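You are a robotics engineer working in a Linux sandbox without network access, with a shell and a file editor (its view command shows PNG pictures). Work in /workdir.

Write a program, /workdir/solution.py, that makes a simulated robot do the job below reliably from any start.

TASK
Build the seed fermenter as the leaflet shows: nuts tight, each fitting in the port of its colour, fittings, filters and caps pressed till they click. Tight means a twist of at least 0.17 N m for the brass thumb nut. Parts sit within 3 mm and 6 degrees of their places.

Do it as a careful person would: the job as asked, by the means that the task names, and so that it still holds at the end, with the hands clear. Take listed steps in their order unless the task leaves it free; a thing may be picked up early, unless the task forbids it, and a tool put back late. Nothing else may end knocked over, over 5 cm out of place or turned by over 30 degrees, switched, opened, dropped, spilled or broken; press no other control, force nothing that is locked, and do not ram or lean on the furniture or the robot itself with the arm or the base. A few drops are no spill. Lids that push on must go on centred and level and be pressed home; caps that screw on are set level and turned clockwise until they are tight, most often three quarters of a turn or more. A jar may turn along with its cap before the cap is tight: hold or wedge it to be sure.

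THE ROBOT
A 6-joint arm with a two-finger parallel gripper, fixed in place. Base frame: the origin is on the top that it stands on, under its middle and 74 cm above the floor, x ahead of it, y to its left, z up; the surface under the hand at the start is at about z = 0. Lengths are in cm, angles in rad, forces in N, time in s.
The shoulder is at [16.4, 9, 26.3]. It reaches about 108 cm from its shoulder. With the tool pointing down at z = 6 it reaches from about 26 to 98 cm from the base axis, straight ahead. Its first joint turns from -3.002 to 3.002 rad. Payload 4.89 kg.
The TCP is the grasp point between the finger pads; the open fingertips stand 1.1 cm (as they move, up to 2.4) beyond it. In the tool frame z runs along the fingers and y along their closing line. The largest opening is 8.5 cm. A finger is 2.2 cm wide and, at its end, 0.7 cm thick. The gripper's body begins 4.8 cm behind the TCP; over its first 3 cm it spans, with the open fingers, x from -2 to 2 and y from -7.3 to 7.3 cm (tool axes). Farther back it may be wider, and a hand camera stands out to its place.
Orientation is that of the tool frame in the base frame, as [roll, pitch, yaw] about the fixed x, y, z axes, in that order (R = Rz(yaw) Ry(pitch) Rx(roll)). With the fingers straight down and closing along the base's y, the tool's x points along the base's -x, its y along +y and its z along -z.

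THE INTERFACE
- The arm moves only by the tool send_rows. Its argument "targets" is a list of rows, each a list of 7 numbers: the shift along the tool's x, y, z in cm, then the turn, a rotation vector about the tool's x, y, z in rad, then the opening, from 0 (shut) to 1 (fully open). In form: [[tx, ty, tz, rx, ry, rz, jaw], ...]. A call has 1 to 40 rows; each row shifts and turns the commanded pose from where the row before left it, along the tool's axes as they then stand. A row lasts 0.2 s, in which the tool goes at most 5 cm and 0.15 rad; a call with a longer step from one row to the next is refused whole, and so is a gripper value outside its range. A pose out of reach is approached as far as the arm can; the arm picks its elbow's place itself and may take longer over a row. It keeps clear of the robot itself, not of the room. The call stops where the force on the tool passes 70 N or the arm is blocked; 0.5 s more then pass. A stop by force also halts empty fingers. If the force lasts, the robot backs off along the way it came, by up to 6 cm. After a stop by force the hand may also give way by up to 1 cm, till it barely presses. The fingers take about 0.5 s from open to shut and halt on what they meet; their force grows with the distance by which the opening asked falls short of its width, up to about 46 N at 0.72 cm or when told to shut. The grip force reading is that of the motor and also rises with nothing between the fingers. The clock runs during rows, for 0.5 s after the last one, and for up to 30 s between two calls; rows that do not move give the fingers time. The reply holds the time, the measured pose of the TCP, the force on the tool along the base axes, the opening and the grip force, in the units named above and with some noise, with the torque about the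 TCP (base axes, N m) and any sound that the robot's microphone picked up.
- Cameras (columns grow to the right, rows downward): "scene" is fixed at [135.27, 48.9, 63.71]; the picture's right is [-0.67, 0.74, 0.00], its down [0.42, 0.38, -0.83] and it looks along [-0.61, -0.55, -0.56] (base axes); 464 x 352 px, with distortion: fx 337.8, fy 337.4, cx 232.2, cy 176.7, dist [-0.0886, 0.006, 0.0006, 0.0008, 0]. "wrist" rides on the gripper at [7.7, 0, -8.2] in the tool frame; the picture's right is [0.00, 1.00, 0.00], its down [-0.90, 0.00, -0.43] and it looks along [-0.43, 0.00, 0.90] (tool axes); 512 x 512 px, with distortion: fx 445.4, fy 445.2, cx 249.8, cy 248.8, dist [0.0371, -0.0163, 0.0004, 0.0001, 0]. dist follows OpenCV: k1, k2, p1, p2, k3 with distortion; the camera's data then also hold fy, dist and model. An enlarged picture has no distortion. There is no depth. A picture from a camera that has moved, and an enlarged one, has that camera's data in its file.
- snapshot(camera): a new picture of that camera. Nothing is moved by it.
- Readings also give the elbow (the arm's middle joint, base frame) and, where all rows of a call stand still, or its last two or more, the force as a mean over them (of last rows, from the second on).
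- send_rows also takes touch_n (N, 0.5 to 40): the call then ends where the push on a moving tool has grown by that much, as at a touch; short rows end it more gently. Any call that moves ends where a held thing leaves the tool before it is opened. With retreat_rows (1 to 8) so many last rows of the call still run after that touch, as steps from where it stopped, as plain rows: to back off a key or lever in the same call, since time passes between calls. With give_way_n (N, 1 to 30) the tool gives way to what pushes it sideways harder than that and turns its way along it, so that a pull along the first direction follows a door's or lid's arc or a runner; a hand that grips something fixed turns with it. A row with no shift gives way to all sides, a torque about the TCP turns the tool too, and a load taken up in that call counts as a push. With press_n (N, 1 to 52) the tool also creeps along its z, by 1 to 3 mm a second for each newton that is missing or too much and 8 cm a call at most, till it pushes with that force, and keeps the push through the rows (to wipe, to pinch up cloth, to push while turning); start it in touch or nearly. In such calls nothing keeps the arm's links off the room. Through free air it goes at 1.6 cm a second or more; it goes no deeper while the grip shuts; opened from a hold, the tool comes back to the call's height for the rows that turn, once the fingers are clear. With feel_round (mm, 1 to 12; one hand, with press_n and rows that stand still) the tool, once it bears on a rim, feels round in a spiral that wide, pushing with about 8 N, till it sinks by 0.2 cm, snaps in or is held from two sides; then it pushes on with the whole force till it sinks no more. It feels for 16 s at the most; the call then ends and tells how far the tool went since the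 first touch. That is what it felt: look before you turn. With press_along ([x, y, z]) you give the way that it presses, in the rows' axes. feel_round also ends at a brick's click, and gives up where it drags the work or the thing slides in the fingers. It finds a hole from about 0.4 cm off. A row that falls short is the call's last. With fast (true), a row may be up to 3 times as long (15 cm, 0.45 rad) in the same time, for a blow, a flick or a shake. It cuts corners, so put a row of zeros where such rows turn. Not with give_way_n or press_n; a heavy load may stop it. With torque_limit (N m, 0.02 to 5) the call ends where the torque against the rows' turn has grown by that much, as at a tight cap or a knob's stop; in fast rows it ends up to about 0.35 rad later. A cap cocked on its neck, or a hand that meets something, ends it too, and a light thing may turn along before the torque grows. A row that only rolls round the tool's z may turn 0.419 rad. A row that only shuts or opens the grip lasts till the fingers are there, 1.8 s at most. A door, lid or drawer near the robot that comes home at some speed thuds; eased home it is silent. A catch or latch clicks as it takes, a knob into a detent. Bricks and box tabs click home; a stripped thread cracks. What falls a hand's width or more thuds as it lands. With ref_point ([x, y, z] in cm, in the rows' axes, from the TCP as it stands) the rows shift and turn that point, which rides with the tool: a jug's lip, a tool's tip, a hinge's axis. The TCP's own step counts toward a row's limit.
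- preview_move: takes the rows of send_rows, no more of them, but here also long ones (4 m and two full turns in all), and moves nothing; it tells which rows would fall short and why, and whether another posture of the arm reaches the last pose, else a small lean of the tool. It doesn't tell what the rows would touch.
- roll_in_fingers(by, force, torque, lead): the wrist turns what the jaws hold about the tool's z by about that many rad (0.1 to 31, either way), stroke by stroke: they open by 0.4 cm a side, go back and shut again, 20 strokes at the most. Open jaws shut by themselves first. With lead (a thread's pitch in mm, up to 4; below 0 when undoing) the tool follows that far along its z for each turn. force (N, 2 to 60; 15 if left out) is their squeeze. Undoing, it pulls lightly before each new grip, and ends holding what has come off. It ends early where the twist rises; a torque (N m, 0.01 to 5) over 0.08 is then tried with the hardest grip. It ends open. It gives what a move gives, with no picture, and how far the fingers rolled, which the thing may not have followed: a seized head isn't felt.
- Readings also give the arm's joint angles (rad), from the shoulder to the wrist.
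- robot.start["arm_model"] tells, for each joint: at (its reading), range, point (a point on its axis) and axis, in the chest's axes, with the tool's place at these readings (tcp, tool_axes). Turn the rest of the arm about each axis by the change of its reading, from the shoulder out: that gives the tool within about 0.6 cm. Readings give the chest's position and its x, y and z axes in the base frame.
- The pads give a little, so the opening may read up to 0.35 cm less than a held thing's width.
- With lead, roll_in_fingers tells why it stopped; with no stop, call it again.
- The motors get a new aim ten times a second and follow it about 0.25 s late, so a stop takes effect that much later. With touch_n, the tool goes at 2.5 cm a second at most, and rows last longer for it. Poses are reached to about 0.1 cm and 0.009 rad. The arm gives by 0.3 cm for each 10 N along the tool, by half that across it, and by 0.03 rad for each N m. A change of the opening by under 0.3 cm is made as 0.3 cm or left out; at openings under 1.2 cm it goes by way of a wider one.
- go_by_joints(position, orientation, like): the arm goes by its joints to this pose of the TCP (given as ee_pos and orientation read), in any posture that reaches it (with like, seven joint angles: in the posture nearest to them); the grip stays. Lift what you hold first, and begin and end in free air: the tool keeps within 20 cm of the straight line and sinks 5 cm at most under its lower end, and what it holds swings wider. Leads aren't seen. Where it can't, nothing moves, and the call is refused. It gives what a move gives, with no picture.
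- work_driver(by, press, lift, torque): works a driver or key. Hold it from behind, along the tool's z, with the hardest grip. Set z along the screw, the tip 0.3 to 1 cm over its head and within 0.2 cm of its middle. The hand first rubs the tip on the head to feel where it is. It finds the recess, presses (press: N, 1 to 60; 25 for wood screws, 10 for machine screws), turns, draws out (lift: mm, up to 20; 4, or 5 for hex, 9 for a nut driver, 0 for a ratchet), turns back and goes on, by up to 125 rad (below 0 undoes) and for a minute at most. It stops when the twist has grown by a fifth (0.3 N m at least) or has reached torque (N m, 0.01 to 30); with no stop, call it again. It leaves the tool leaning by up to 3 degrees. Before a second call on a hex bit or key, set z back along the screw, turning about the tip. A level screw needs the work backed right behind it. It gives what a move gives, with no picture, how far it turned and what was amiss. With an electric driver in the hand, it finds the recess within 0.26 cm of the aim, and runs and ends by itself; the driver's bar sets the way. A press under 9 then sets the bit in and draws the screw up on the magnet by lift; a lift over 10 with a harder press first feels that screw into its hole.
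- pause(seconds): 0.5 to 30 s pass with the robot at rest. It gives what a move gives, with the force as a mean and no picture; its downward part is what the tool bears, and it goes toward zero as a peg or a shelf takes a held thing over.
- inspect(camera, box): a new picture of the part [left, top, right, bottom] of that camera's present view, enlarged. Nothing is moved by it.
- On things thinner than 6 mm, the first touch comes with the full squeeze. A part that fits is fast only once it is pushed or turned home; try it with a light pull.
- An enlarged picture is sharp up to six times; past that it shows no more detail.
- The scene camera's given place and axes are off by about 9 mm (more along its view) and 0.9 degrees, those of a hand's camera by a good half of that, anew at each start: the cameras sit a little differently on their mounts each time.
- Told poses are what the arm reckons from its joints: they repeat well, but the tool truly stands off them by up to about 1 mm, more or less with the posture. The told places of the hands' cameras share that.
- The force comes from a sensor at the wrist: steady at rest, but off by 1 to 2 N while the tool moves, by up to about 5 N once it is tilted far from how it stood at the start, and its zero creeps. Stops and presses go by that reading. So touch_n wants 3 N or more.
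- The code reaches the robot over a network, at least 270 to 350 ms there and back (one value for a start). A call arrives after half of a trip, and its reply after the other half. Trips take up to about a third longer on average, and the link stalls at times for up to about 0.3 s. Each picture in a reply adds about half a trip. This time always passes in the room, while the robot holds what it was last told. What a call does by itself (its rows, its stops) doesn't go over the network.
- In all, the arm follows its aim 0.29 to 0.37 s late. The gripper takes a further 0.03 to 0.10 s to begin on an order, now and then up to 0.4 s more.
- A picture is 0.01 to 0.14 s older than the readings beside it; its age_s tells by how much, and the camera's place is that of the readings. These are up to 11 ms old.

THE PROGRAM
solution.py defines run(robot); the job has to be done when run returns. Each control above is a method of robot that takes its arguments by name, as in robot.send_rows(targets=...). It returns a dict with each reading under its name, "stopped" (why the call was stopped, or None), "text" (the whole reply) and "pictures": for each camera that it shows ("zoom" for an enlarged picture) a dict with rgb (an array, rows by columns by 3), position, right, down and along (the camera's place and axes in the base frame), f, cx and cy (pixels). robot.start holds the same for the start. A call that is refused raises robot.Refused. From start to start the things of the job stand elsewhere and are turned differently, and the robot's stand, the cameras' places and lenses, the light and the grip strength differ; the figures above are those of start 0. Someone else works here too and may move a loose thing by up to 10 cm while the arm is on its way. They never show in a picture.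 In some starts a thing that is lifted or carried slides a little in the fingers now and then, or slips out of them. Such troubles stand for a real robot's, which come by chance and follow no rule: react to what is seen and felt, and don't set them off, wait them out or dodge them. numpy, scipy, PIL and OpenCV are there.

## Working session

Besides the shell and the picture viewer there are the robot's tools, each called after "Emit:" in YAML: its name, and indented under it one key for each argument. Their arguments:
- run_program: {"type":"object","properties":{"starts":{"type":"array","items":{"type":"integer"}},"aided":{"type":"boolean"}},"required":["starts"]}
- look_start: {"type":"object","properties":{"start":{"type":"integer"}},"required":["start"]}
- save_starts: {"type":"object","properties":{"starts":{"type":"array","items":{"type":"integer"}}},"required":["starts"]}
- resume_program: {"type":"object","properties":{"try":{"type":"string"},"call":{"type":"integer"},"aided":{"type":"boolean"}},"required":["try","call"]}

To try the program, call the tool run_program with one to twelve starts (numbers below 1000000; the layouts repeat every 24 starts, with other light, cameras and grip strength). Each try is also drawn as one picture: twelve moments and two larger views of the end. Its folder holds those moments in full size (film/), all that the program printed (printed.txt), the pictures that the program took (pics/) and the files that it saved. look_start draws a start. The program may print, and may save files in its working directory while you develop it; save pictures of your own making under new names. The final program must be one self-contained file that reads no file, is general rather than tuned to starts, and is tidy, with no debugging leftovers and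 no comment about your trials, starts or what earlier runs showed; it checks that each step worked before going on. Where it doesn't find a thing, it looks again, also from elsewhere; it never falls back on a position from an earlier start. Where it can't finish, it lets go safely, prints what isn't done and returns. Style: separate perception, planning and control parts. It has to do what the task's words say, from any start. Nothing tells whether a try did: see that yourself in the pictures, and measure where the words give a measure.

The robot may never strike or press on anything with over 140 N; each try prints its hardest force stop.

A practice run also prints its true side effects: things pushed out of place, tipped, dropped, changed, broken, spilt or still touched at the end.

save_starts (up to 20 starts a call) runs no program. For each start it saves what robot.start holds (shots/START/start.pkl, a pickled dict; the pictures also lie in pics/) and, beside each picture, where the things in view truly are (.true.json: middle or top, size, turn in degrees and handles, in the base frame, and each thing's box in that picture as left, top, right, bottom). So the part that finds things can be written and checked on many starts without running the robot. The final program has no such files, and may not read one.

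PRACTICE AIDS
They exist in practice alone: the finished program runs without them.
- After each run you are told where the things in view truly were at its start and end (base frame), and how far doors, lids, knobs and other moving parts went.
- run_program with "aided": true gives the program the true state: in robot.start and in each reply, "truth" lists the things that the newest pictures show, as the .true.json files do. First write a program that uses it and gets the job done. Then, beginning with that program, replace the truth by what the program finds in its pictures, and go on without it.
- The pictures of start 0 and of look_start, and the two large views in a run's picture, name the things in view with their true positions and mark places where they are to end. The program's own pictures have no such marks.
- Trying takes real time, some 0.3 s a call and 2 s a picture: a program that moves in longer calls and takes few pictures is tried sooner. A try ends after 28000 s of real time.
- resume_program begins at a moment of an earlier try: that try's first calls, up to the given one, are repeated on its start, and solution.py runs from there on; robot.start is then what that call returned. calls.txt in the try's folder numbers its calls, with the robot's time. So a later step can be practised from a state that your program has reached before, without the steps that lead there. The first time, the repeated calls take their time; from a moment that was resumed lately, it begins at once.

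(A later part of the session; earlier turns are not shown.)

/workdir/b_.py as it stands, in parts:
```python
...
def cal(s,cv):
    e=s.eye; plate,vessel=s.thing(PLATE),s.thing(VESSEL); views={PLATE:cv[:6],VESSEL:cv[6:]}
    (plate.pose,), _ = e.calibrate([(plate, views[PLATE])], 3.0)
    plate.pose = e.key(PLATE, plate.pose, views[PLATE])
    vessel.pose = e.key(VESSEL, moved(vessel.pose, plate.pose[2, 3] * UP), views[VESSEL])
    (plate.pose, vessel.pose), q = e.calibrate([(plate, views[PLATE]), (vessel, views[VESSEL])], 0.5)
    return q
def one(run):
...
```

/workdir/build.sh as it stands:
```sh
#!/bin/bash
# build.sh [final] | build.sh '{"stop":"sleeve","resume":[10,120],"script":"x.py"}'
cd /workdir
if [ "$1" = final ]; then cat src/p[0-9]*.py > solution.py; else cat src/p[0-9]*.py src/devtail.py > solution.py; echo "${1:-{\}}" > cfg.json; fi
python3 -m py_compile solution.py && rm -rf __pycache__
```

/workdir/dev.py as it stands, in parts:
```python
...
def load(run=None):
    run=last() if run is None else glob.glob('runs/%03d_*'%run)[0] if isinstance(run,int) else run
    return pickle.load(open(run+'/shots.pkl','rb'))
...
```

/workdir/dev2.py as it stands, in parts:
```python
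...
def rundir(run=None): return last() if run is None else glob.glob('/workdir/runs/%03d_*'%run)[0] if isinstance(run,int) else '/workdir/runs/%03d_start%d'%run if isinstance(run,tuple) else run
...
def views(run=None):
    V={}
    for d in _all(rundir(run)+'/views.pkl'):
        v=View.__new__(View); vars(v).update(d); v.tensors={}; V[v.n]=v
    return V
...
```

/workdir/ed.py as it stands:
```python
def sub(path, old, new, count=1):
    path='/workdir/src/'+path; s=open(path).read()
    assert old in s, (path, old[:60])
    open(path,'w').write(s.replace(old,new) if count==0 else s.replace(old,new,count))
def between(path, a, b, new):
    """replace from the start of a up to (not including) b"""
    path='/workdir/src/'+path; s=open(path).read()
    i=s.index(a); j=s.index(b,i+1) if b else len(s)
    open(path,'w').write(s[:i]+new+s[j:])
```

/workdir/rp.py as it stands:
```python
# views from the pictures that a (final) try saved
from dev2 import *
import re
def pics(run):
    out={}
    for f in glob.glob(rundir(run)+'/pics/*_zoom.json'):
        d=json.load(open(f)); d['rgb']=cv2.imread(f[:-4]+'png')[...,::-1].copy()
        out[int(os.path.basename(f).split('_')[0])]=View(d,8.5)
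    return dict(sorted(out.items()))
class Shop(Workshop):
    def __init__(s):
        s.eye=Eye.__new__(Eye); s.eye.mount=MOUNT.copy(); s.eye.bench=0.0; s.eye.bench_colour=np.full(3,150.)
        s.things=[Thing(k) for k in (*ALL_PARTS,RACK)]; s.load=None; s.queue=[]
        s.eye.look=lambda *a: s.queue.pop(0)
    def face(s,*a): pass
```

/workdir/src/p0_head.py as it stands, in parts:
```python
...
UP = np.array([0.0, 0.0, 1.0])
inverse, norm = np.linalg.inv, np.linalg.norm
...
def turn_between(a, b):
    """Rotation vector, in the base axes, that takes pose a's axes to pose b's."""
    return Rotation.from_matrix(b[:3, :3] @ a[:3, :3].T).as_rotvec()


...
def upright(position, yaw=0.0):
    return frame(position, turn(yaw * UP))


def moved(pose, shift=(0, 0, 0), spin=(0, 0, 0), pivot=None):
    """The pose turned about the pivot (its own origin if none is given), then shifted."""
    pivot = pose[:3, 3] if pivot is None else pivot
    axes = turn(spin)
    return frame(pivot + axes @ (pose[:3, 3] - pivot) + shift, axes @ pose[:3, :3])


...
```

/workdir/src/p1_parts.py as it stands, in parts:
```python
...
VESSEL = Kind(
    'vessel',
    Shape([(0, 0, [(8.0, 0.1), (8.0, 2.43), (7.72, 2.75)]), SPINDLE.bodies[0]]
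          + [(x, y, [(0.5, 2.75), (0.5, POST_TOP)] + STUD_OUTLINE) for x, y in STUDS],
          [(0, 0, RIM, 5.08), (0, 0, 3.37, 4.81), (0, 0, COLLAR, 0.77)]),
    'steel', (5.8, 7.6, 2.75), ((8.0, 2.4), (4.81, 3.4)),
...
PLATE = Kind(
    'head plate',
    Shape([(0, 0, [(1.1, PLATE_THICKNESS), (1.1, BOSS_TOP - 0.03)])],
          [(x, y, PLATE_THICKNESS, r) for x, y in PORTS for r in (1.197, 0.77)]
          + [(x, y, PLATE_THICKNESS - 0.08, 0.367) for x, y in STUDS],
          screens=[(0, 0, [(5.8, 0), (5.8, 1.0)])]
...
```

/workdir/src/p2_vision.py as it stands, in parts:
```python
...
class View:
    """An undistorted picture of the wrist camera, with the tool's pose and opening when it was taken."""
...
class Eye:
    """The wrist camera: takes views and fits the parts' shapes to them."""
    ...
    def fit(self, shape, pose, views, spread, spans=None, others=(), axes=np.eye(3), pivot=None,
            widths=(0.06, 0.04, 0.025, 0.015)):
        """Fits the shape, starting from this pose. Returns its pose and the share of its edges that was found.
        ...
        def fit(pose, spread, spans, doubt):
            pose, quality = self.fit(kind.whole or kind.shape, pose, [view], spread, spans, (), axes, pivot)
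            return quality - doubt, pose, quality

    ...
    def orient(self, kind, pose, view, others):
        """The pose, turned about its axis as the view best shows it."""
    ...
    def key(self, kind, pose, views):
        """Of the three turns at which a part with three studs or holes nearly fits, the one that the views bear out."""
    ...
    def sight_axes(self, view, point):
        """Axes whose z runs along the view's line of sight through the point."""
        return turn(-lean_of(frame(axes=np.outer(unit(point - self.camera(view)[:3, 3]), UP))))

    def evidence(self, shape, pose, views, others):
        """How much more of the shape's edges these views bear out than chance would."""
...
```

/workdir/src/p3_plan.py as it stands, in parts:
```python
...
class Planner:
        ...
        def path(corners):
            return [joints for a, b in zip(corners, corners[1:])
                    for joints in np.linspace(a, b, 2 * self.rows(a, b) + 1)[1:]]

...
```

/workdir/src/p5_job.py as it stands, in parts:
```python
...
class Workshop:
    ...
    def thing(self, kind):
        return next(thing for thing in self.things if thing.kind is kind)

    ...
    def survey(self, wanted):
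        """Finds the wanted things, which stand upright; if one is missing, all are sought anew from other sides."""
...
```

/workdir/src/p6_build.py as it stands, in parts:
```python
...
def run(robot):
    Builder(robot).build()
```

View /workdir/v/a.png

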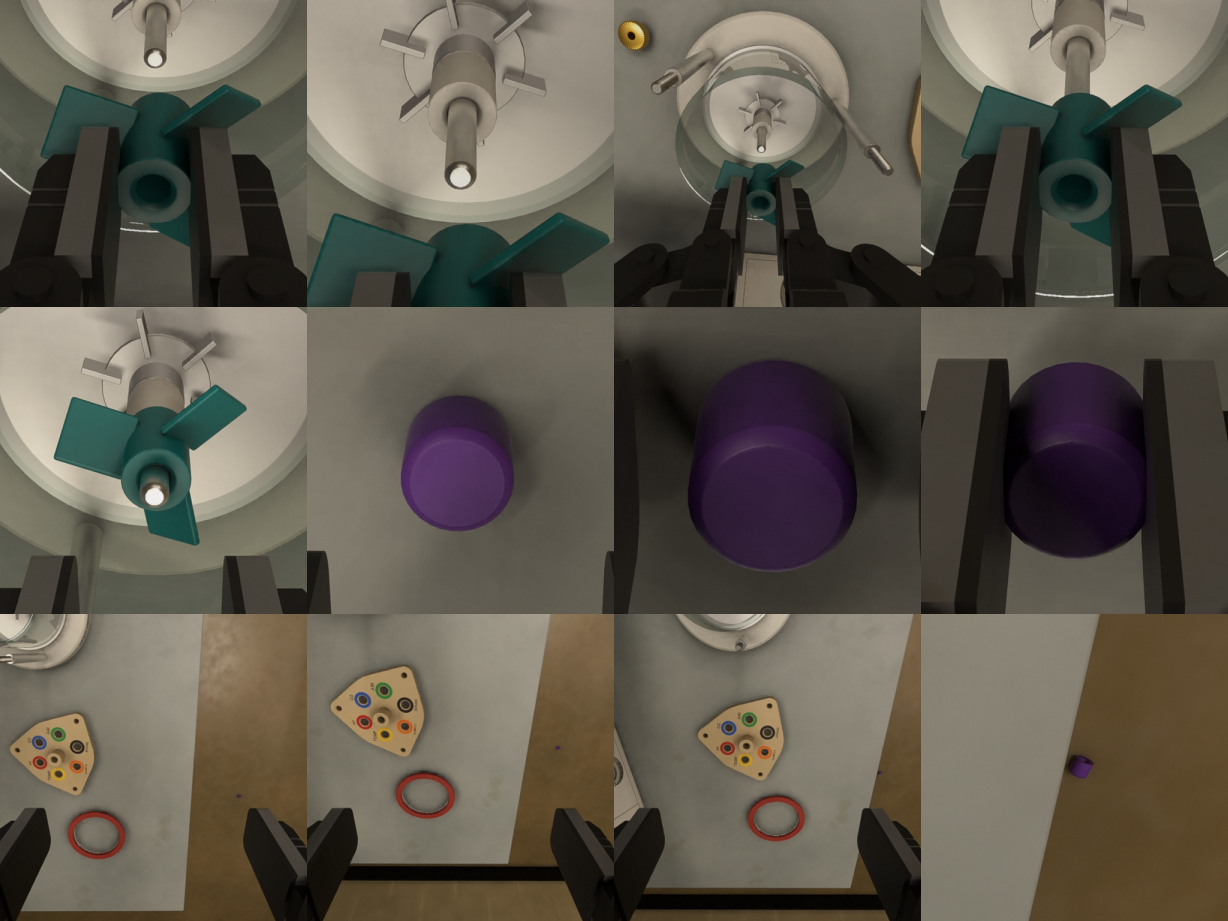

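```bash
cd /workdir && for i in $(seq 56); do pgrep -f b_.py >/dev/null || break; sleep 10; done; cat o2.txt
```

```text
(44, 120) n3 m [-0.13  0.02 -0.34] z 0.05 0.05 q 0.81 7s | -3.0 q 0.81 e 0.01 | +2.7 q 0.81 e 0.00
(44, 121) n3 m [-0.43 -0.25  0.87] z -0.03 -0.03 q 0.81 8s | -3.0 q 0.81 e 0.00 | +2.7 q 0.81 e 0.00
(44, 122) n3 m [-0.13  0.33 -0.62] z -0.04 -0.05 q 0.81 7s | -3.0 q 0.75 e 2.02 BAD | +2.7 q 0.81 e 0.00
(44, 123) n3 m [0.16 0.36 0.01] z -0.09 -0.04 q 0.81 8s | -3.0 q 0.81 e 0.00 | +2.7 q 0.81 e 0.00
(44, 124) n3 m [0.16 0.17 0.61] z 0.04 0.07 q 0.82 7s | -3.0 q 0.82 e 0.00 | +2.7 q 0.82 e 0.01
(44, 125) n3 m [ 0.37  0.31 -0.33] z -0.01 0.01 q 0.82 7s | -3.0 q 0.82 e 0.00 | +2.7 q 0.79 e 0.05
(44, 126) n3 m [-0.43 -0.02  0.  ] z -0.09 -0.04 q 0.79 8s | -3.0 q 0.77 e 0.02 | +2.7 q 0.79 e 0.00
(44, 127) n3 m [-0.23  0.26 -2.3 ] z 0.02 0.02 q 0.80 7s | -3.0 q 0.80 e 0.00 | +2.7 q 0.80 e 0.00
(44, 128) n3 m [ 0.03 -0.45  0.12] z -0.10 -0.10 q 0.80 7s | -3.0 q 0.81 e 0.01 | +2.7 q 0.81 e 0.01
(44, 129) n3 m [ 0.31 -0.53 -0.24] z 0.03 0.05 q 0.77 7s | -3.0 q 0.77 e 0.00 | +2.7 q 0.77 e 0.00
(44, 130) n3 m [-0.54  0.3   1.32] z -0.05 -0.03 q 0.80 7s | -3.0 q 0.80 e 0.00 | +2.7 FAIL not found: head plate
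(44, 131) n3 m [ 0.43  0.32 -0.72] z 0.04 0.06 q 0.80 7s | -3.0 q 0.80 e 0.00 | +2.7 q 0.80 e 0.00
(43, 36) n3 m [-0.22  0.45 -0.11] z 0.07 0.06 q 0.81 7s | -3.0 q 0.81 e 0.00 | +2.7 q 0.81 e 0.00
(43, 37) n3 m [ 0.58 -0.03 -0.5 ] z 0.01 0.03 q 0.79 7s | -3.0 q 0.79 e 0.01 | +2.7 q 0.79 e 0.02
(43, 38) n6 m [-0.07  0.18  0.3 ] z 0.02 0.04 q 0.79 6s | -3.0 q 0.79 e 0.00 | +2.7 FAIL not found: head plate
(43, 39) n3 m [0.57 0.28 0.48] z -0.07 -0.05 q 0.81 6s | -3.0 q 0.81 e 0.00 | +2.7 q 0.81 e 0.00
(43, 40) n3 m [ 0.16  0.38 -0.46] z 0.04 0.06 q 0.82 6s | -3.0 q 0.62 e 0.44 BAD | +2.7 q 0.77 e 2.01 BAD
(43, 41) n3 m [-0.01  0.15 -0.39] z -0.04 0.01 q 0.76 6s | -3.0 q 0.76 e 0.01 | +2.7 FAIL not found: vessel
(43, 42) n3 m [-0.44 -0.55 -0.55] z -0.03 -0.00 q 0.82 6s | -3.0 q 0.83 e 0.00 | +2.7 q 0.82 e 0.00
(43, 43) n3 m [-0.07 -0.39  0.23] z 0.11 0.13 q 0.79 6s | -3.0 q 0.79 e 0.01 | +2.7 FAIL not found: head plate
(43, 44) n3 m [-0.16  0.2  -0.69] z 0.00 0.03 q 0.78 6s | -3.0 q 0.78 e 0.00 | +2.7 q 0.78 e 0.01
(43, 45) n3 m [-0.29  0.46 -0.09] z 0.06 0.10 q 0.79 7s | -3.0 q 0.79 e 0.00 | +2.7 q 0.79 e 0.00
(43, 46) n3 m [-0.14 -0.3   0.57] z 0.00 -0.01 q 0.81 7s | -3.0 q 0.81 e 0.00 | +2.7 q 0.81 e 0.01
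(43, 47) n3 m [-0.26  0.18  0.55] z 0.12 0.09 q 0.81 7s | -3.0 q 0.81 e 0.00 | +2.7 q 0.81 e 0.00
```

```bash
cd /workdir && sed -e 's/^    return q$/    print("   end",plate.pose[:3,3],np.degrees(yaw_of(plate.pose)),vessel.pose[:3,3],np.degrees(yaw_of(vessel.pose)),q); return q/' \
 -e 's/^    (plate.pose,), _ = e.calibrate(\[(plate, views\[PLATE\])\], 3.0)/    print("start",plate.pose[:3,3],np.degrees(yaw_of(plate.pose)),vessel.pose[:3,3],np.degrees(yaw_of(vessel.pose))); (plate.pose,), q = e.calibrate([(plate, views[PLATE])], 3.0); print("   cal1",plate.pose[:3,3],np.degrees(yaw_of(plate.pose)),q,(inverse(MOUNT)@e.mount)[:3,3])/' \
 -e 's/^    (plate.pose, vessel.pose), q = /    print("   key",plate.pose[:3,3],np.degrees(yaw_of(plate.pose)),vessel.pose[:3,3],np.degrees(yaw_of(vessel.pose))); (plate.pose, vessel.pose), q = /' b_.py > d_.py; OMP_NUM_THREADS=1 OPENBLAS_NUM_THREADS=1 python d_.py '[(44,122)]' '(-3,)' > o1.txt & cd /workdir; sleep 1; OMP_NUM_THREADS=1 OPENBLAS_NUM_THREADS=1 python d_.py '[(43,40)]' '(-3,2.7)'; wait; cat o1.txt
```

```text
(43, 40) n3 m [ 0.16  0.38 -0.46] z 0.04 0.06 q 0.82 6s | -3.0 q 0.62 e 0.44 BAD | +2.7 q 0.77 e 2.01 BAD
start [90.754 -8.368  0.   ] -173.89987145613972 [71.367 -7.53   0.   ] 161.44982223643683
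   cal1 [91.652 -8.027  0.061] -174.10314368761954 0.9319937696517708 [ 0.171  0.407 -0.507]
   key [91.652 -8.027  0.061] -174.10314368761954 [71.979 -7.13   0.071] 161.4266953133116
   end [91.653 -8.028  0.04 ] -174.14349292306574 [71.979 -7.134  0.06 ] 161.41065354110563 0.817241308810572
start [91.334 -6.818  0.   ] -173.36966256394868 [72.761 -6.215  0.   ] 162.05277701453062
   cal1 [91.653 -8.027  0.053] -174.08941688252918 0.9326868854237188 [ 0.176  0.405 -0.496]
   key [91.653 -8.027  0.053] -174.08941688252918 [71.948 -7.458 -0.016] 171.47479879771643
   end [91.652 -8.027  0.064] -174.07709415766612 [71.877 -7.423  0.031] 168.98987653088182 0.6204514272833868
start [91.872 -8.506  0.   ] -173.54117312357462 [71.324 -7.704  0.   ] 161.3541926832694
   cal1 [91.651 -8.027  0.072] -174.09141824494637 0.932652375450283 [ 0.174  0.415 -0.524]
   key [91.651 -8.026  0.072] -174.09069071996512 [71.977 -7.13   0.077] -83.56235074640333
   end [91.653 -8.027  0.046] -174.13203740260133 [71.976 -7.132  0.063] -83.59156527129014 0.7714462696534514
(44, 122) n3 m [-0.13  0.33 -0.62] z -0.04 -0.05 q 0.81 6s | -3.0 q 0.75 e 2.02 BAD
start [90.756 -7.436  0.   ] 167.78813416337525 [70.689  0.274  0.   ] 165.0124346746337
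   cal1 [92.    -8.281 -0.042] 167.78591568164563 0.9343143747836214 [-0.11   0.335 -0.628]
   key [92.    -8.281 -0.042] 167.78591568164563 [71.341 -0.319 -0.057] 165.24537772048595
   end [92.    -8.279 -0.041] 167.8850509606263 [71.342 -0.318 -0.054] 165.37149317270092 0.8050523155792735
start [90.536 -5.763  0.   ] 168.37211067171012 [71.373  1.362  0.   ] 164.78676740608856
   cal1 [91.895 -7.987 -0.006] 167.84508241814396 0.20980088306932848 [0.043 0.533 0.431]
   key [91.86  -8.267  0.147] 168.55367757969626 [71.443 -0.376  0.014] 50.236140955722924
   end [92.    -8.278 -0.037] 167.90066123427238 [71.335 -0.323 -0.049] 50.44074053239108 0.7478256011692834
```

```bash
cd /workdir && cat > k_.py <<'EOF'
from rp import *
import multiprocessing as mp
exec(open('b_.py').read().split('def one')[0].split('as mp')[1])
def new(self, kind, pose, views):
    def best(starts, spans=None):
        fits = [self.fit(kind.shape, start, views, (2, 2, 1, 0.003, 0.003, 0.2), spans, widths=(0.2, 0.1, 0.06, 0.04))[0] for start in starts]
        return max([pose] + fits, key=lambda pose: self.evidence(kind.shape, pose, views, ()))
    for span in (2.5, 0.5):
        pose = best([pose @ upright((0, 0, 0), angle) for angle in np.radians([0, 120, 240])], (span, span, 0, 0, 0, 0.2))
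        pose = best([self.orient(kind, pose, view, ()) for view in views[:3]])
    return pose
def one(run):
    cv2.setNumThreads(1)
    fs=sorted(glob.glob(rundir(run)+'/pics/*_zoom.json'),key=lambda f:int(os.path.basename(f).split('_')[0]))[:20]; P=[]
    for f in fs:
        d=json.load(open(f)); d['rgb']=cv2.imread(f[:-4]+'png')[...,::-1].copy(); P.append(d)
    s=Shop(); s.queue=[View(d,8.5) for d in P]; s.survey([s.thing(VESSEL),s.thing(PLATE)]); cv=s.queue[:9]; cal(s,cv); e=s.eye
    rng=np.random.default_rng(run[1]); out=str(run)
    for kind,vs,n in ((VESSEL,cv[6:],6),(PLATE,cv[:6],2)):
        ref=s.thing(kind).pose; bad=[0,0]; T=[0,0]
        for i in range(n):
            p=moved(ref,np.r_[rng.normal(0,0.8,2),rng.normal(0,.1)],(np.radians(120*rng.integers(3)+rng.normal(0,6)))*UP)
            for j,f in enumerate((Eye.key,new)):
                t=time.time(); r=f(e,kind,p,vs); T[j]+=time.time()-t; bad[j]+=norm((r-ref)[:3,3])>0.2 or norm(turn_between(r,ref))>0.03
        out+=' %s old %d new %d of %d (%.1fs %.1fs)'%(kind.name,*bad,n,T[0]/n,T[1]/n)
    return out
if __name__=='__main__':
    with mp.Pool(2) as p:
        for o in p.imap(one,[(44,s) for s in range(120,132)]+[(43,s) for s in range(36,48)]): print(o,flush=True)
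EOF
(OMP_NUM_THREADS=1 OPENBLAS_NUM_THREADS=1 nohup python k_.py > o2.txt 2>&1 &); sleep 5; for i in $(seq 56); do pgrep -f k_.py >/dev/null || break; sleep 10; done; cat o2.txt
```

```text
(44, 120) vessel old 0 new 0 of 6 (0.9s 2.4s) head plate old 0 new 0 of 2 (0.8s 2.0s)
(44, 121) vessel old 0 new 0 of 6 (0.9s 2.5s) head plate old 0 new 0 of 2 (0.9s 2.1s)
(44, 122) vessel old 0 new 0 of 6 (1.0s 2.5s) head plate old 0 new 0 of 2 (0.9s 2.2s)
(44, 123) vessel old 0 new 0 of 6 (1.0s 2.6s) head plate old 0 new 0 of 2 (0.9s 2.3s)
(44, 124) vessel old 0 new 0 of 6 (1.0s 2.6s) head plate old 0 new 0 of 2 (0.9s 2.4s)
(44, 125) vessel old 0 new 0 of 6 (1.0s 2.7s) head plate old 0 new 0 of 2 (0.9s 2.3s)
(44, 126) vessel old 0 new 0 of 6 (1.0s 2.6s) head plate old 0 new 0 of 2 (0.9s 2.4s)
(44, 127) vessel old 0 new 0 of 6 (1.0s 2.6s) head plate old 0 new 0 of 2 (1.0s 2.3s)
(44, 128) vessel old 0 new 0 of 6 (1.0s 2.8s) head plate old 0 new 0 of 2 (1.0s 2.6s)
(44, 129) vessel old 0 new 0 of 6 (1.0s 2.7s) head plate old 0 new 0 of 2 (1.0s 2.4s)
(44, 130) vessel old 0 new 0 of 6 (1.1s 2.9s) head plate old 0 new 0 of 2 (1.0s 2.5s)
(44, 131) vessel old 0 new 0 of 6 (1.0s 2.7s) head plate old 0 new 0 of 2 (1.0s 2.5s)
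(43, 36) vessel old 0 new 0 of 6 (1.1s 2.9s) head plate old 0 new 0 of 2 (1.0s 2.4s)
(43, 37) vessel old 0 new 0 of 6 (1.1s 2.8s) head plate old 0 new 0 of 2 (1.0s 2.3s)
(43, 38) vessel old 0 new 0 of 6 (1.0s 2.7s) head plate old 0 new 0 of 2 (0.9s 2.2s)
(43, 39) vessel old 0 new 0 of 6 (1.0s 2.7s) head plate old 0 new 0 of 2 (0.9s 2.4s)
(43, 40) vessel old 5 new 0 of 6 (0.5s 2.1s) head plate old 0 new 0 of 2 (0.9s 2.1s)
(43, 41) vessel old 0 new 0 of 6 (1.0s 2.6s) head plate old 0 new 0 of 2 (0.9s 2.3s)
(43, 42) vessel old 0 new 0 of 6 (1.0s 2.6s) head plate old 0 new 0 of 2 (0.9s 2.2s)
(43, 43) vessel old 0 new 0 of 6 (1.0s 2.6s) head plate old 0 new 0 of 2 (0.9s 2.1s)
(43, 44) vessel old 0 new 0 of 6 (0.9s 2.4s) head plate old 0 new 0 of 2 (0.9s 2.2s)
(43, 45) vessel old 0 new 0 of 6 (1.0s 2.5s) head plate old 0 new 0 of 2 (0.9s 2.1s)
(43, 46) vessel old 0 new 0 of 6 (1.0s 2.5s) head plate old 0 new 0 of 2 (0.9s 2.3s)
(43, 47) vessel old 0 new 0 of 6 (1.0s 2.7s) head plate old 0 new 0 of 2 (0.9s 2.2s)
```

```bash
cd /workdir && cat > e_.py <<'EOF'
from ed import sub, between
between('p2_vision.py', '    def key(self, kind, pose, views):', '    def sight_axes(', '''    def key(self, kind, pose, views):
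        """Of the three turns at which a part with three studs or holes nearly fits, the one that the views bear out."""
        def best(starts, spans=None):
            poses = [self.fit(kind.shape, start, views, (2, 2, 1, 0.003, 0.003, 0.2), spans,
                              widths=(0.2, 0.1, 0.06, 0.04))[0] for start in starts]
            return max([pose] + poses, key=lambda other: self.evidence(kind.shape, other, views, ()))

        for span in (2.5, 0.5):
            pose = best([pose @ upright((0, 0, 0), angle) for angle in np.radians([0, 120, 240])],
                        (span, span, 0, 0, 0, 0.2))
            pose = best([self.orient(kind, pose, view, ()) for view in views[:3]])
        return pose

''')
EOF
python e_.py; OMP_NUM_THREADS=1 OPENBLAS_NUM_THREADS=1 python b_.py '[(44,122),(43,40),(44,130),(43,43)]' '(-3,2.2)'; ls runs/043_start40/pics/*.png | sort -V | head -16 | xargs -n1 basename | tr '\n' ' '
```

```text
(44, 122) n3 m [-0.13  0.33 -0.62] z -0.04 -0.05 q 0.80 9s | -3.0 q 0.80 e 0.03 | +2.2 q 0.81 e 0.00
(43, 40) n3 m [ 0.16  0.38 -0.46] z 0.04 0.06 q 0.82 9s | -3.0 q 0.82 e 0.00 | +2.2 q 0.82 e 0.01
(44, 130) n3 m [-0.54  0.3   1.32] z -0.05 -0.03 q 0.80 9s | -3.0 q 0.80 e 0.00 | +2.2 FAIL not found: head plate
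(43, 43) n3 m [-0.07 -0.39  0.23] z 0.11 0.13 q 0.79 9s | -3.0 q 0.79 e 0.01 | +2.2 q 0.79 e 0.00
000_scene.png 000_wrist.png 003_zoom.png 004_zoom.png 005_zoom.png 007_zoom.png 010_zoom.png 012_zoom.png 015_zoom.png 017_zoom.png 020_zoom.png 022_zoom.png 025_zoom.png 027_zoom.png 030_zoom.png 041_zoom.png 
```

```bash
cd /workdir && ./build.sh final && awk 'length>120' solution.py | wc -l && python -c "import ast;ast.parse(open('solution.py').read())" && mkdir -p bak/src_r45 && cp src/*.py bak/src_r45/ && cp solution.py bak/final_r45.py && diff bak/final_r43.py solution.py
```

```text
0
429a430
> DEPTH_DOUBT = 3.0                              # how far off things may seem till the camera is calibrated
728,732c729,737
<         poses = [pose]
<         for spans in ((2.5, 2.5, 0, 0, 0, 0.2), (0.3, 0.3, 0, 0, 0, 0.2)):
<             poses += [self.fit(kind.shape, pose @ upright((0, 0, 0), angle), views, (2, 2, 1, 0.003, 0.003, 0.2), spans,
<                                widths=(0.2, 0.1, 0.06, 0.04))[0] for angle in np.radians([0, 120, 240])]
<             pose = max(poses, key=lambda pose: self.evidence(kind.shape, pose, views, ()))
---
>         def best(starts, spans=None):
>             poses = [self.fit(kind.shape, start, views, (2, 2, 1, 0.003, 0.003, 0.2), spans,
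>                               widths=(0.2, 0.1, 0.06, 0.04))[0] for start in starts]
>             return max([pose] + poses, key=lambda other: self.evidence(kind.shape, other, views, ()))
> 
>         for span in (2.5, 0.5):
>             pose = best([pose @ upright((0, 0, 0), angle) for angle in np.radians([0, 120, 240])],
>                         (span, span, 0, 0, 0, 0.2))
>             pose = best([self.orient(kind, pose, view, ()) for view in views[:3]])
778a784,795
>     def along_sight(self, view, point, span):
>         """Places on the line of sight through the point, as far as span before and behind it."""
>         depths = 1.5 * np.arange(-int(span / 1.5), int(span / 1.5) + 1)
>         return point + np.outer(depths, unit(point - self.camera(view)[:3, 3]))
> 
>     def locate(self, thing, view, span):
>         """Fits a thing to one view, in which it may seem as far as span from its pose, also in depth."""
>         fits = [self.fit(thing.kind.shape, frame(place, thing.pose[:3, :3]), [view], (3, 3, 1, 0.02, 0.02, 0.1),
>                          (span, span, 0, 0, 0, 0.05), widths=(0.2, 0.1, 0.06, 0.04, 0.025))
>                 for place in self.along_sight(view, thing.pose[:3, 3], span)]
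>         return max(fits, key=lambda fit: fit[1])
> 
799c816
<         spread = np.array([0.5] * 3 + [0.015] * 3 + [1, 1, 0.5, 0.1] * len(sightings))
---
>         spread = np.array([0.5, 0.5, 1] + [0.015] * 3 + [1, 1, 0.5, 0.1] * len(sightings))
803,804c820
<             fits = [self.fit(thing.kind.shape, thing.pose, [view], (3, 3, 1, 0.02, 0.02, 0.1),
<                              (span, span, 0, 0, 0, 0.05), widths=(0.2, 0.1, 0.06, 0.04, 0.025)) for view in views]
---
>             fits = [self.locate(thing, view, span) for view in views]
1503,1504c1519,1521
<         fits = [self.eye.fit(kind.shape, upright(position, yaw), [view], spread, (span, span, 0, 0, 0, 0.2), others)
<                 for yaw in ((0, 0.35, 0.7) if kind is PLATE else (0,))]
---
>         places = self.eye.along_sight(view, position, DEPTH_DOUBT * (kind in (VESSEL, PLATE)))
>         fits = [self.eye.fit(kind.shape, upright(place, yaw), [view], spread, (span, span, 0, 0, 0, 0.2), others)
>                 for place, yaw in product(places, (0, 0.35, 0.7) if kind is PLATE else (0,))]
1716c1733
<         (plate.pose,), _ = self.eye.calibrate([(plate, views[PLATE])], 3.0)
---
>         (plate.pose,), _ = self.eye.calibrate([(plate, views[PLATE])], DEPTH_DOUBT)
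```

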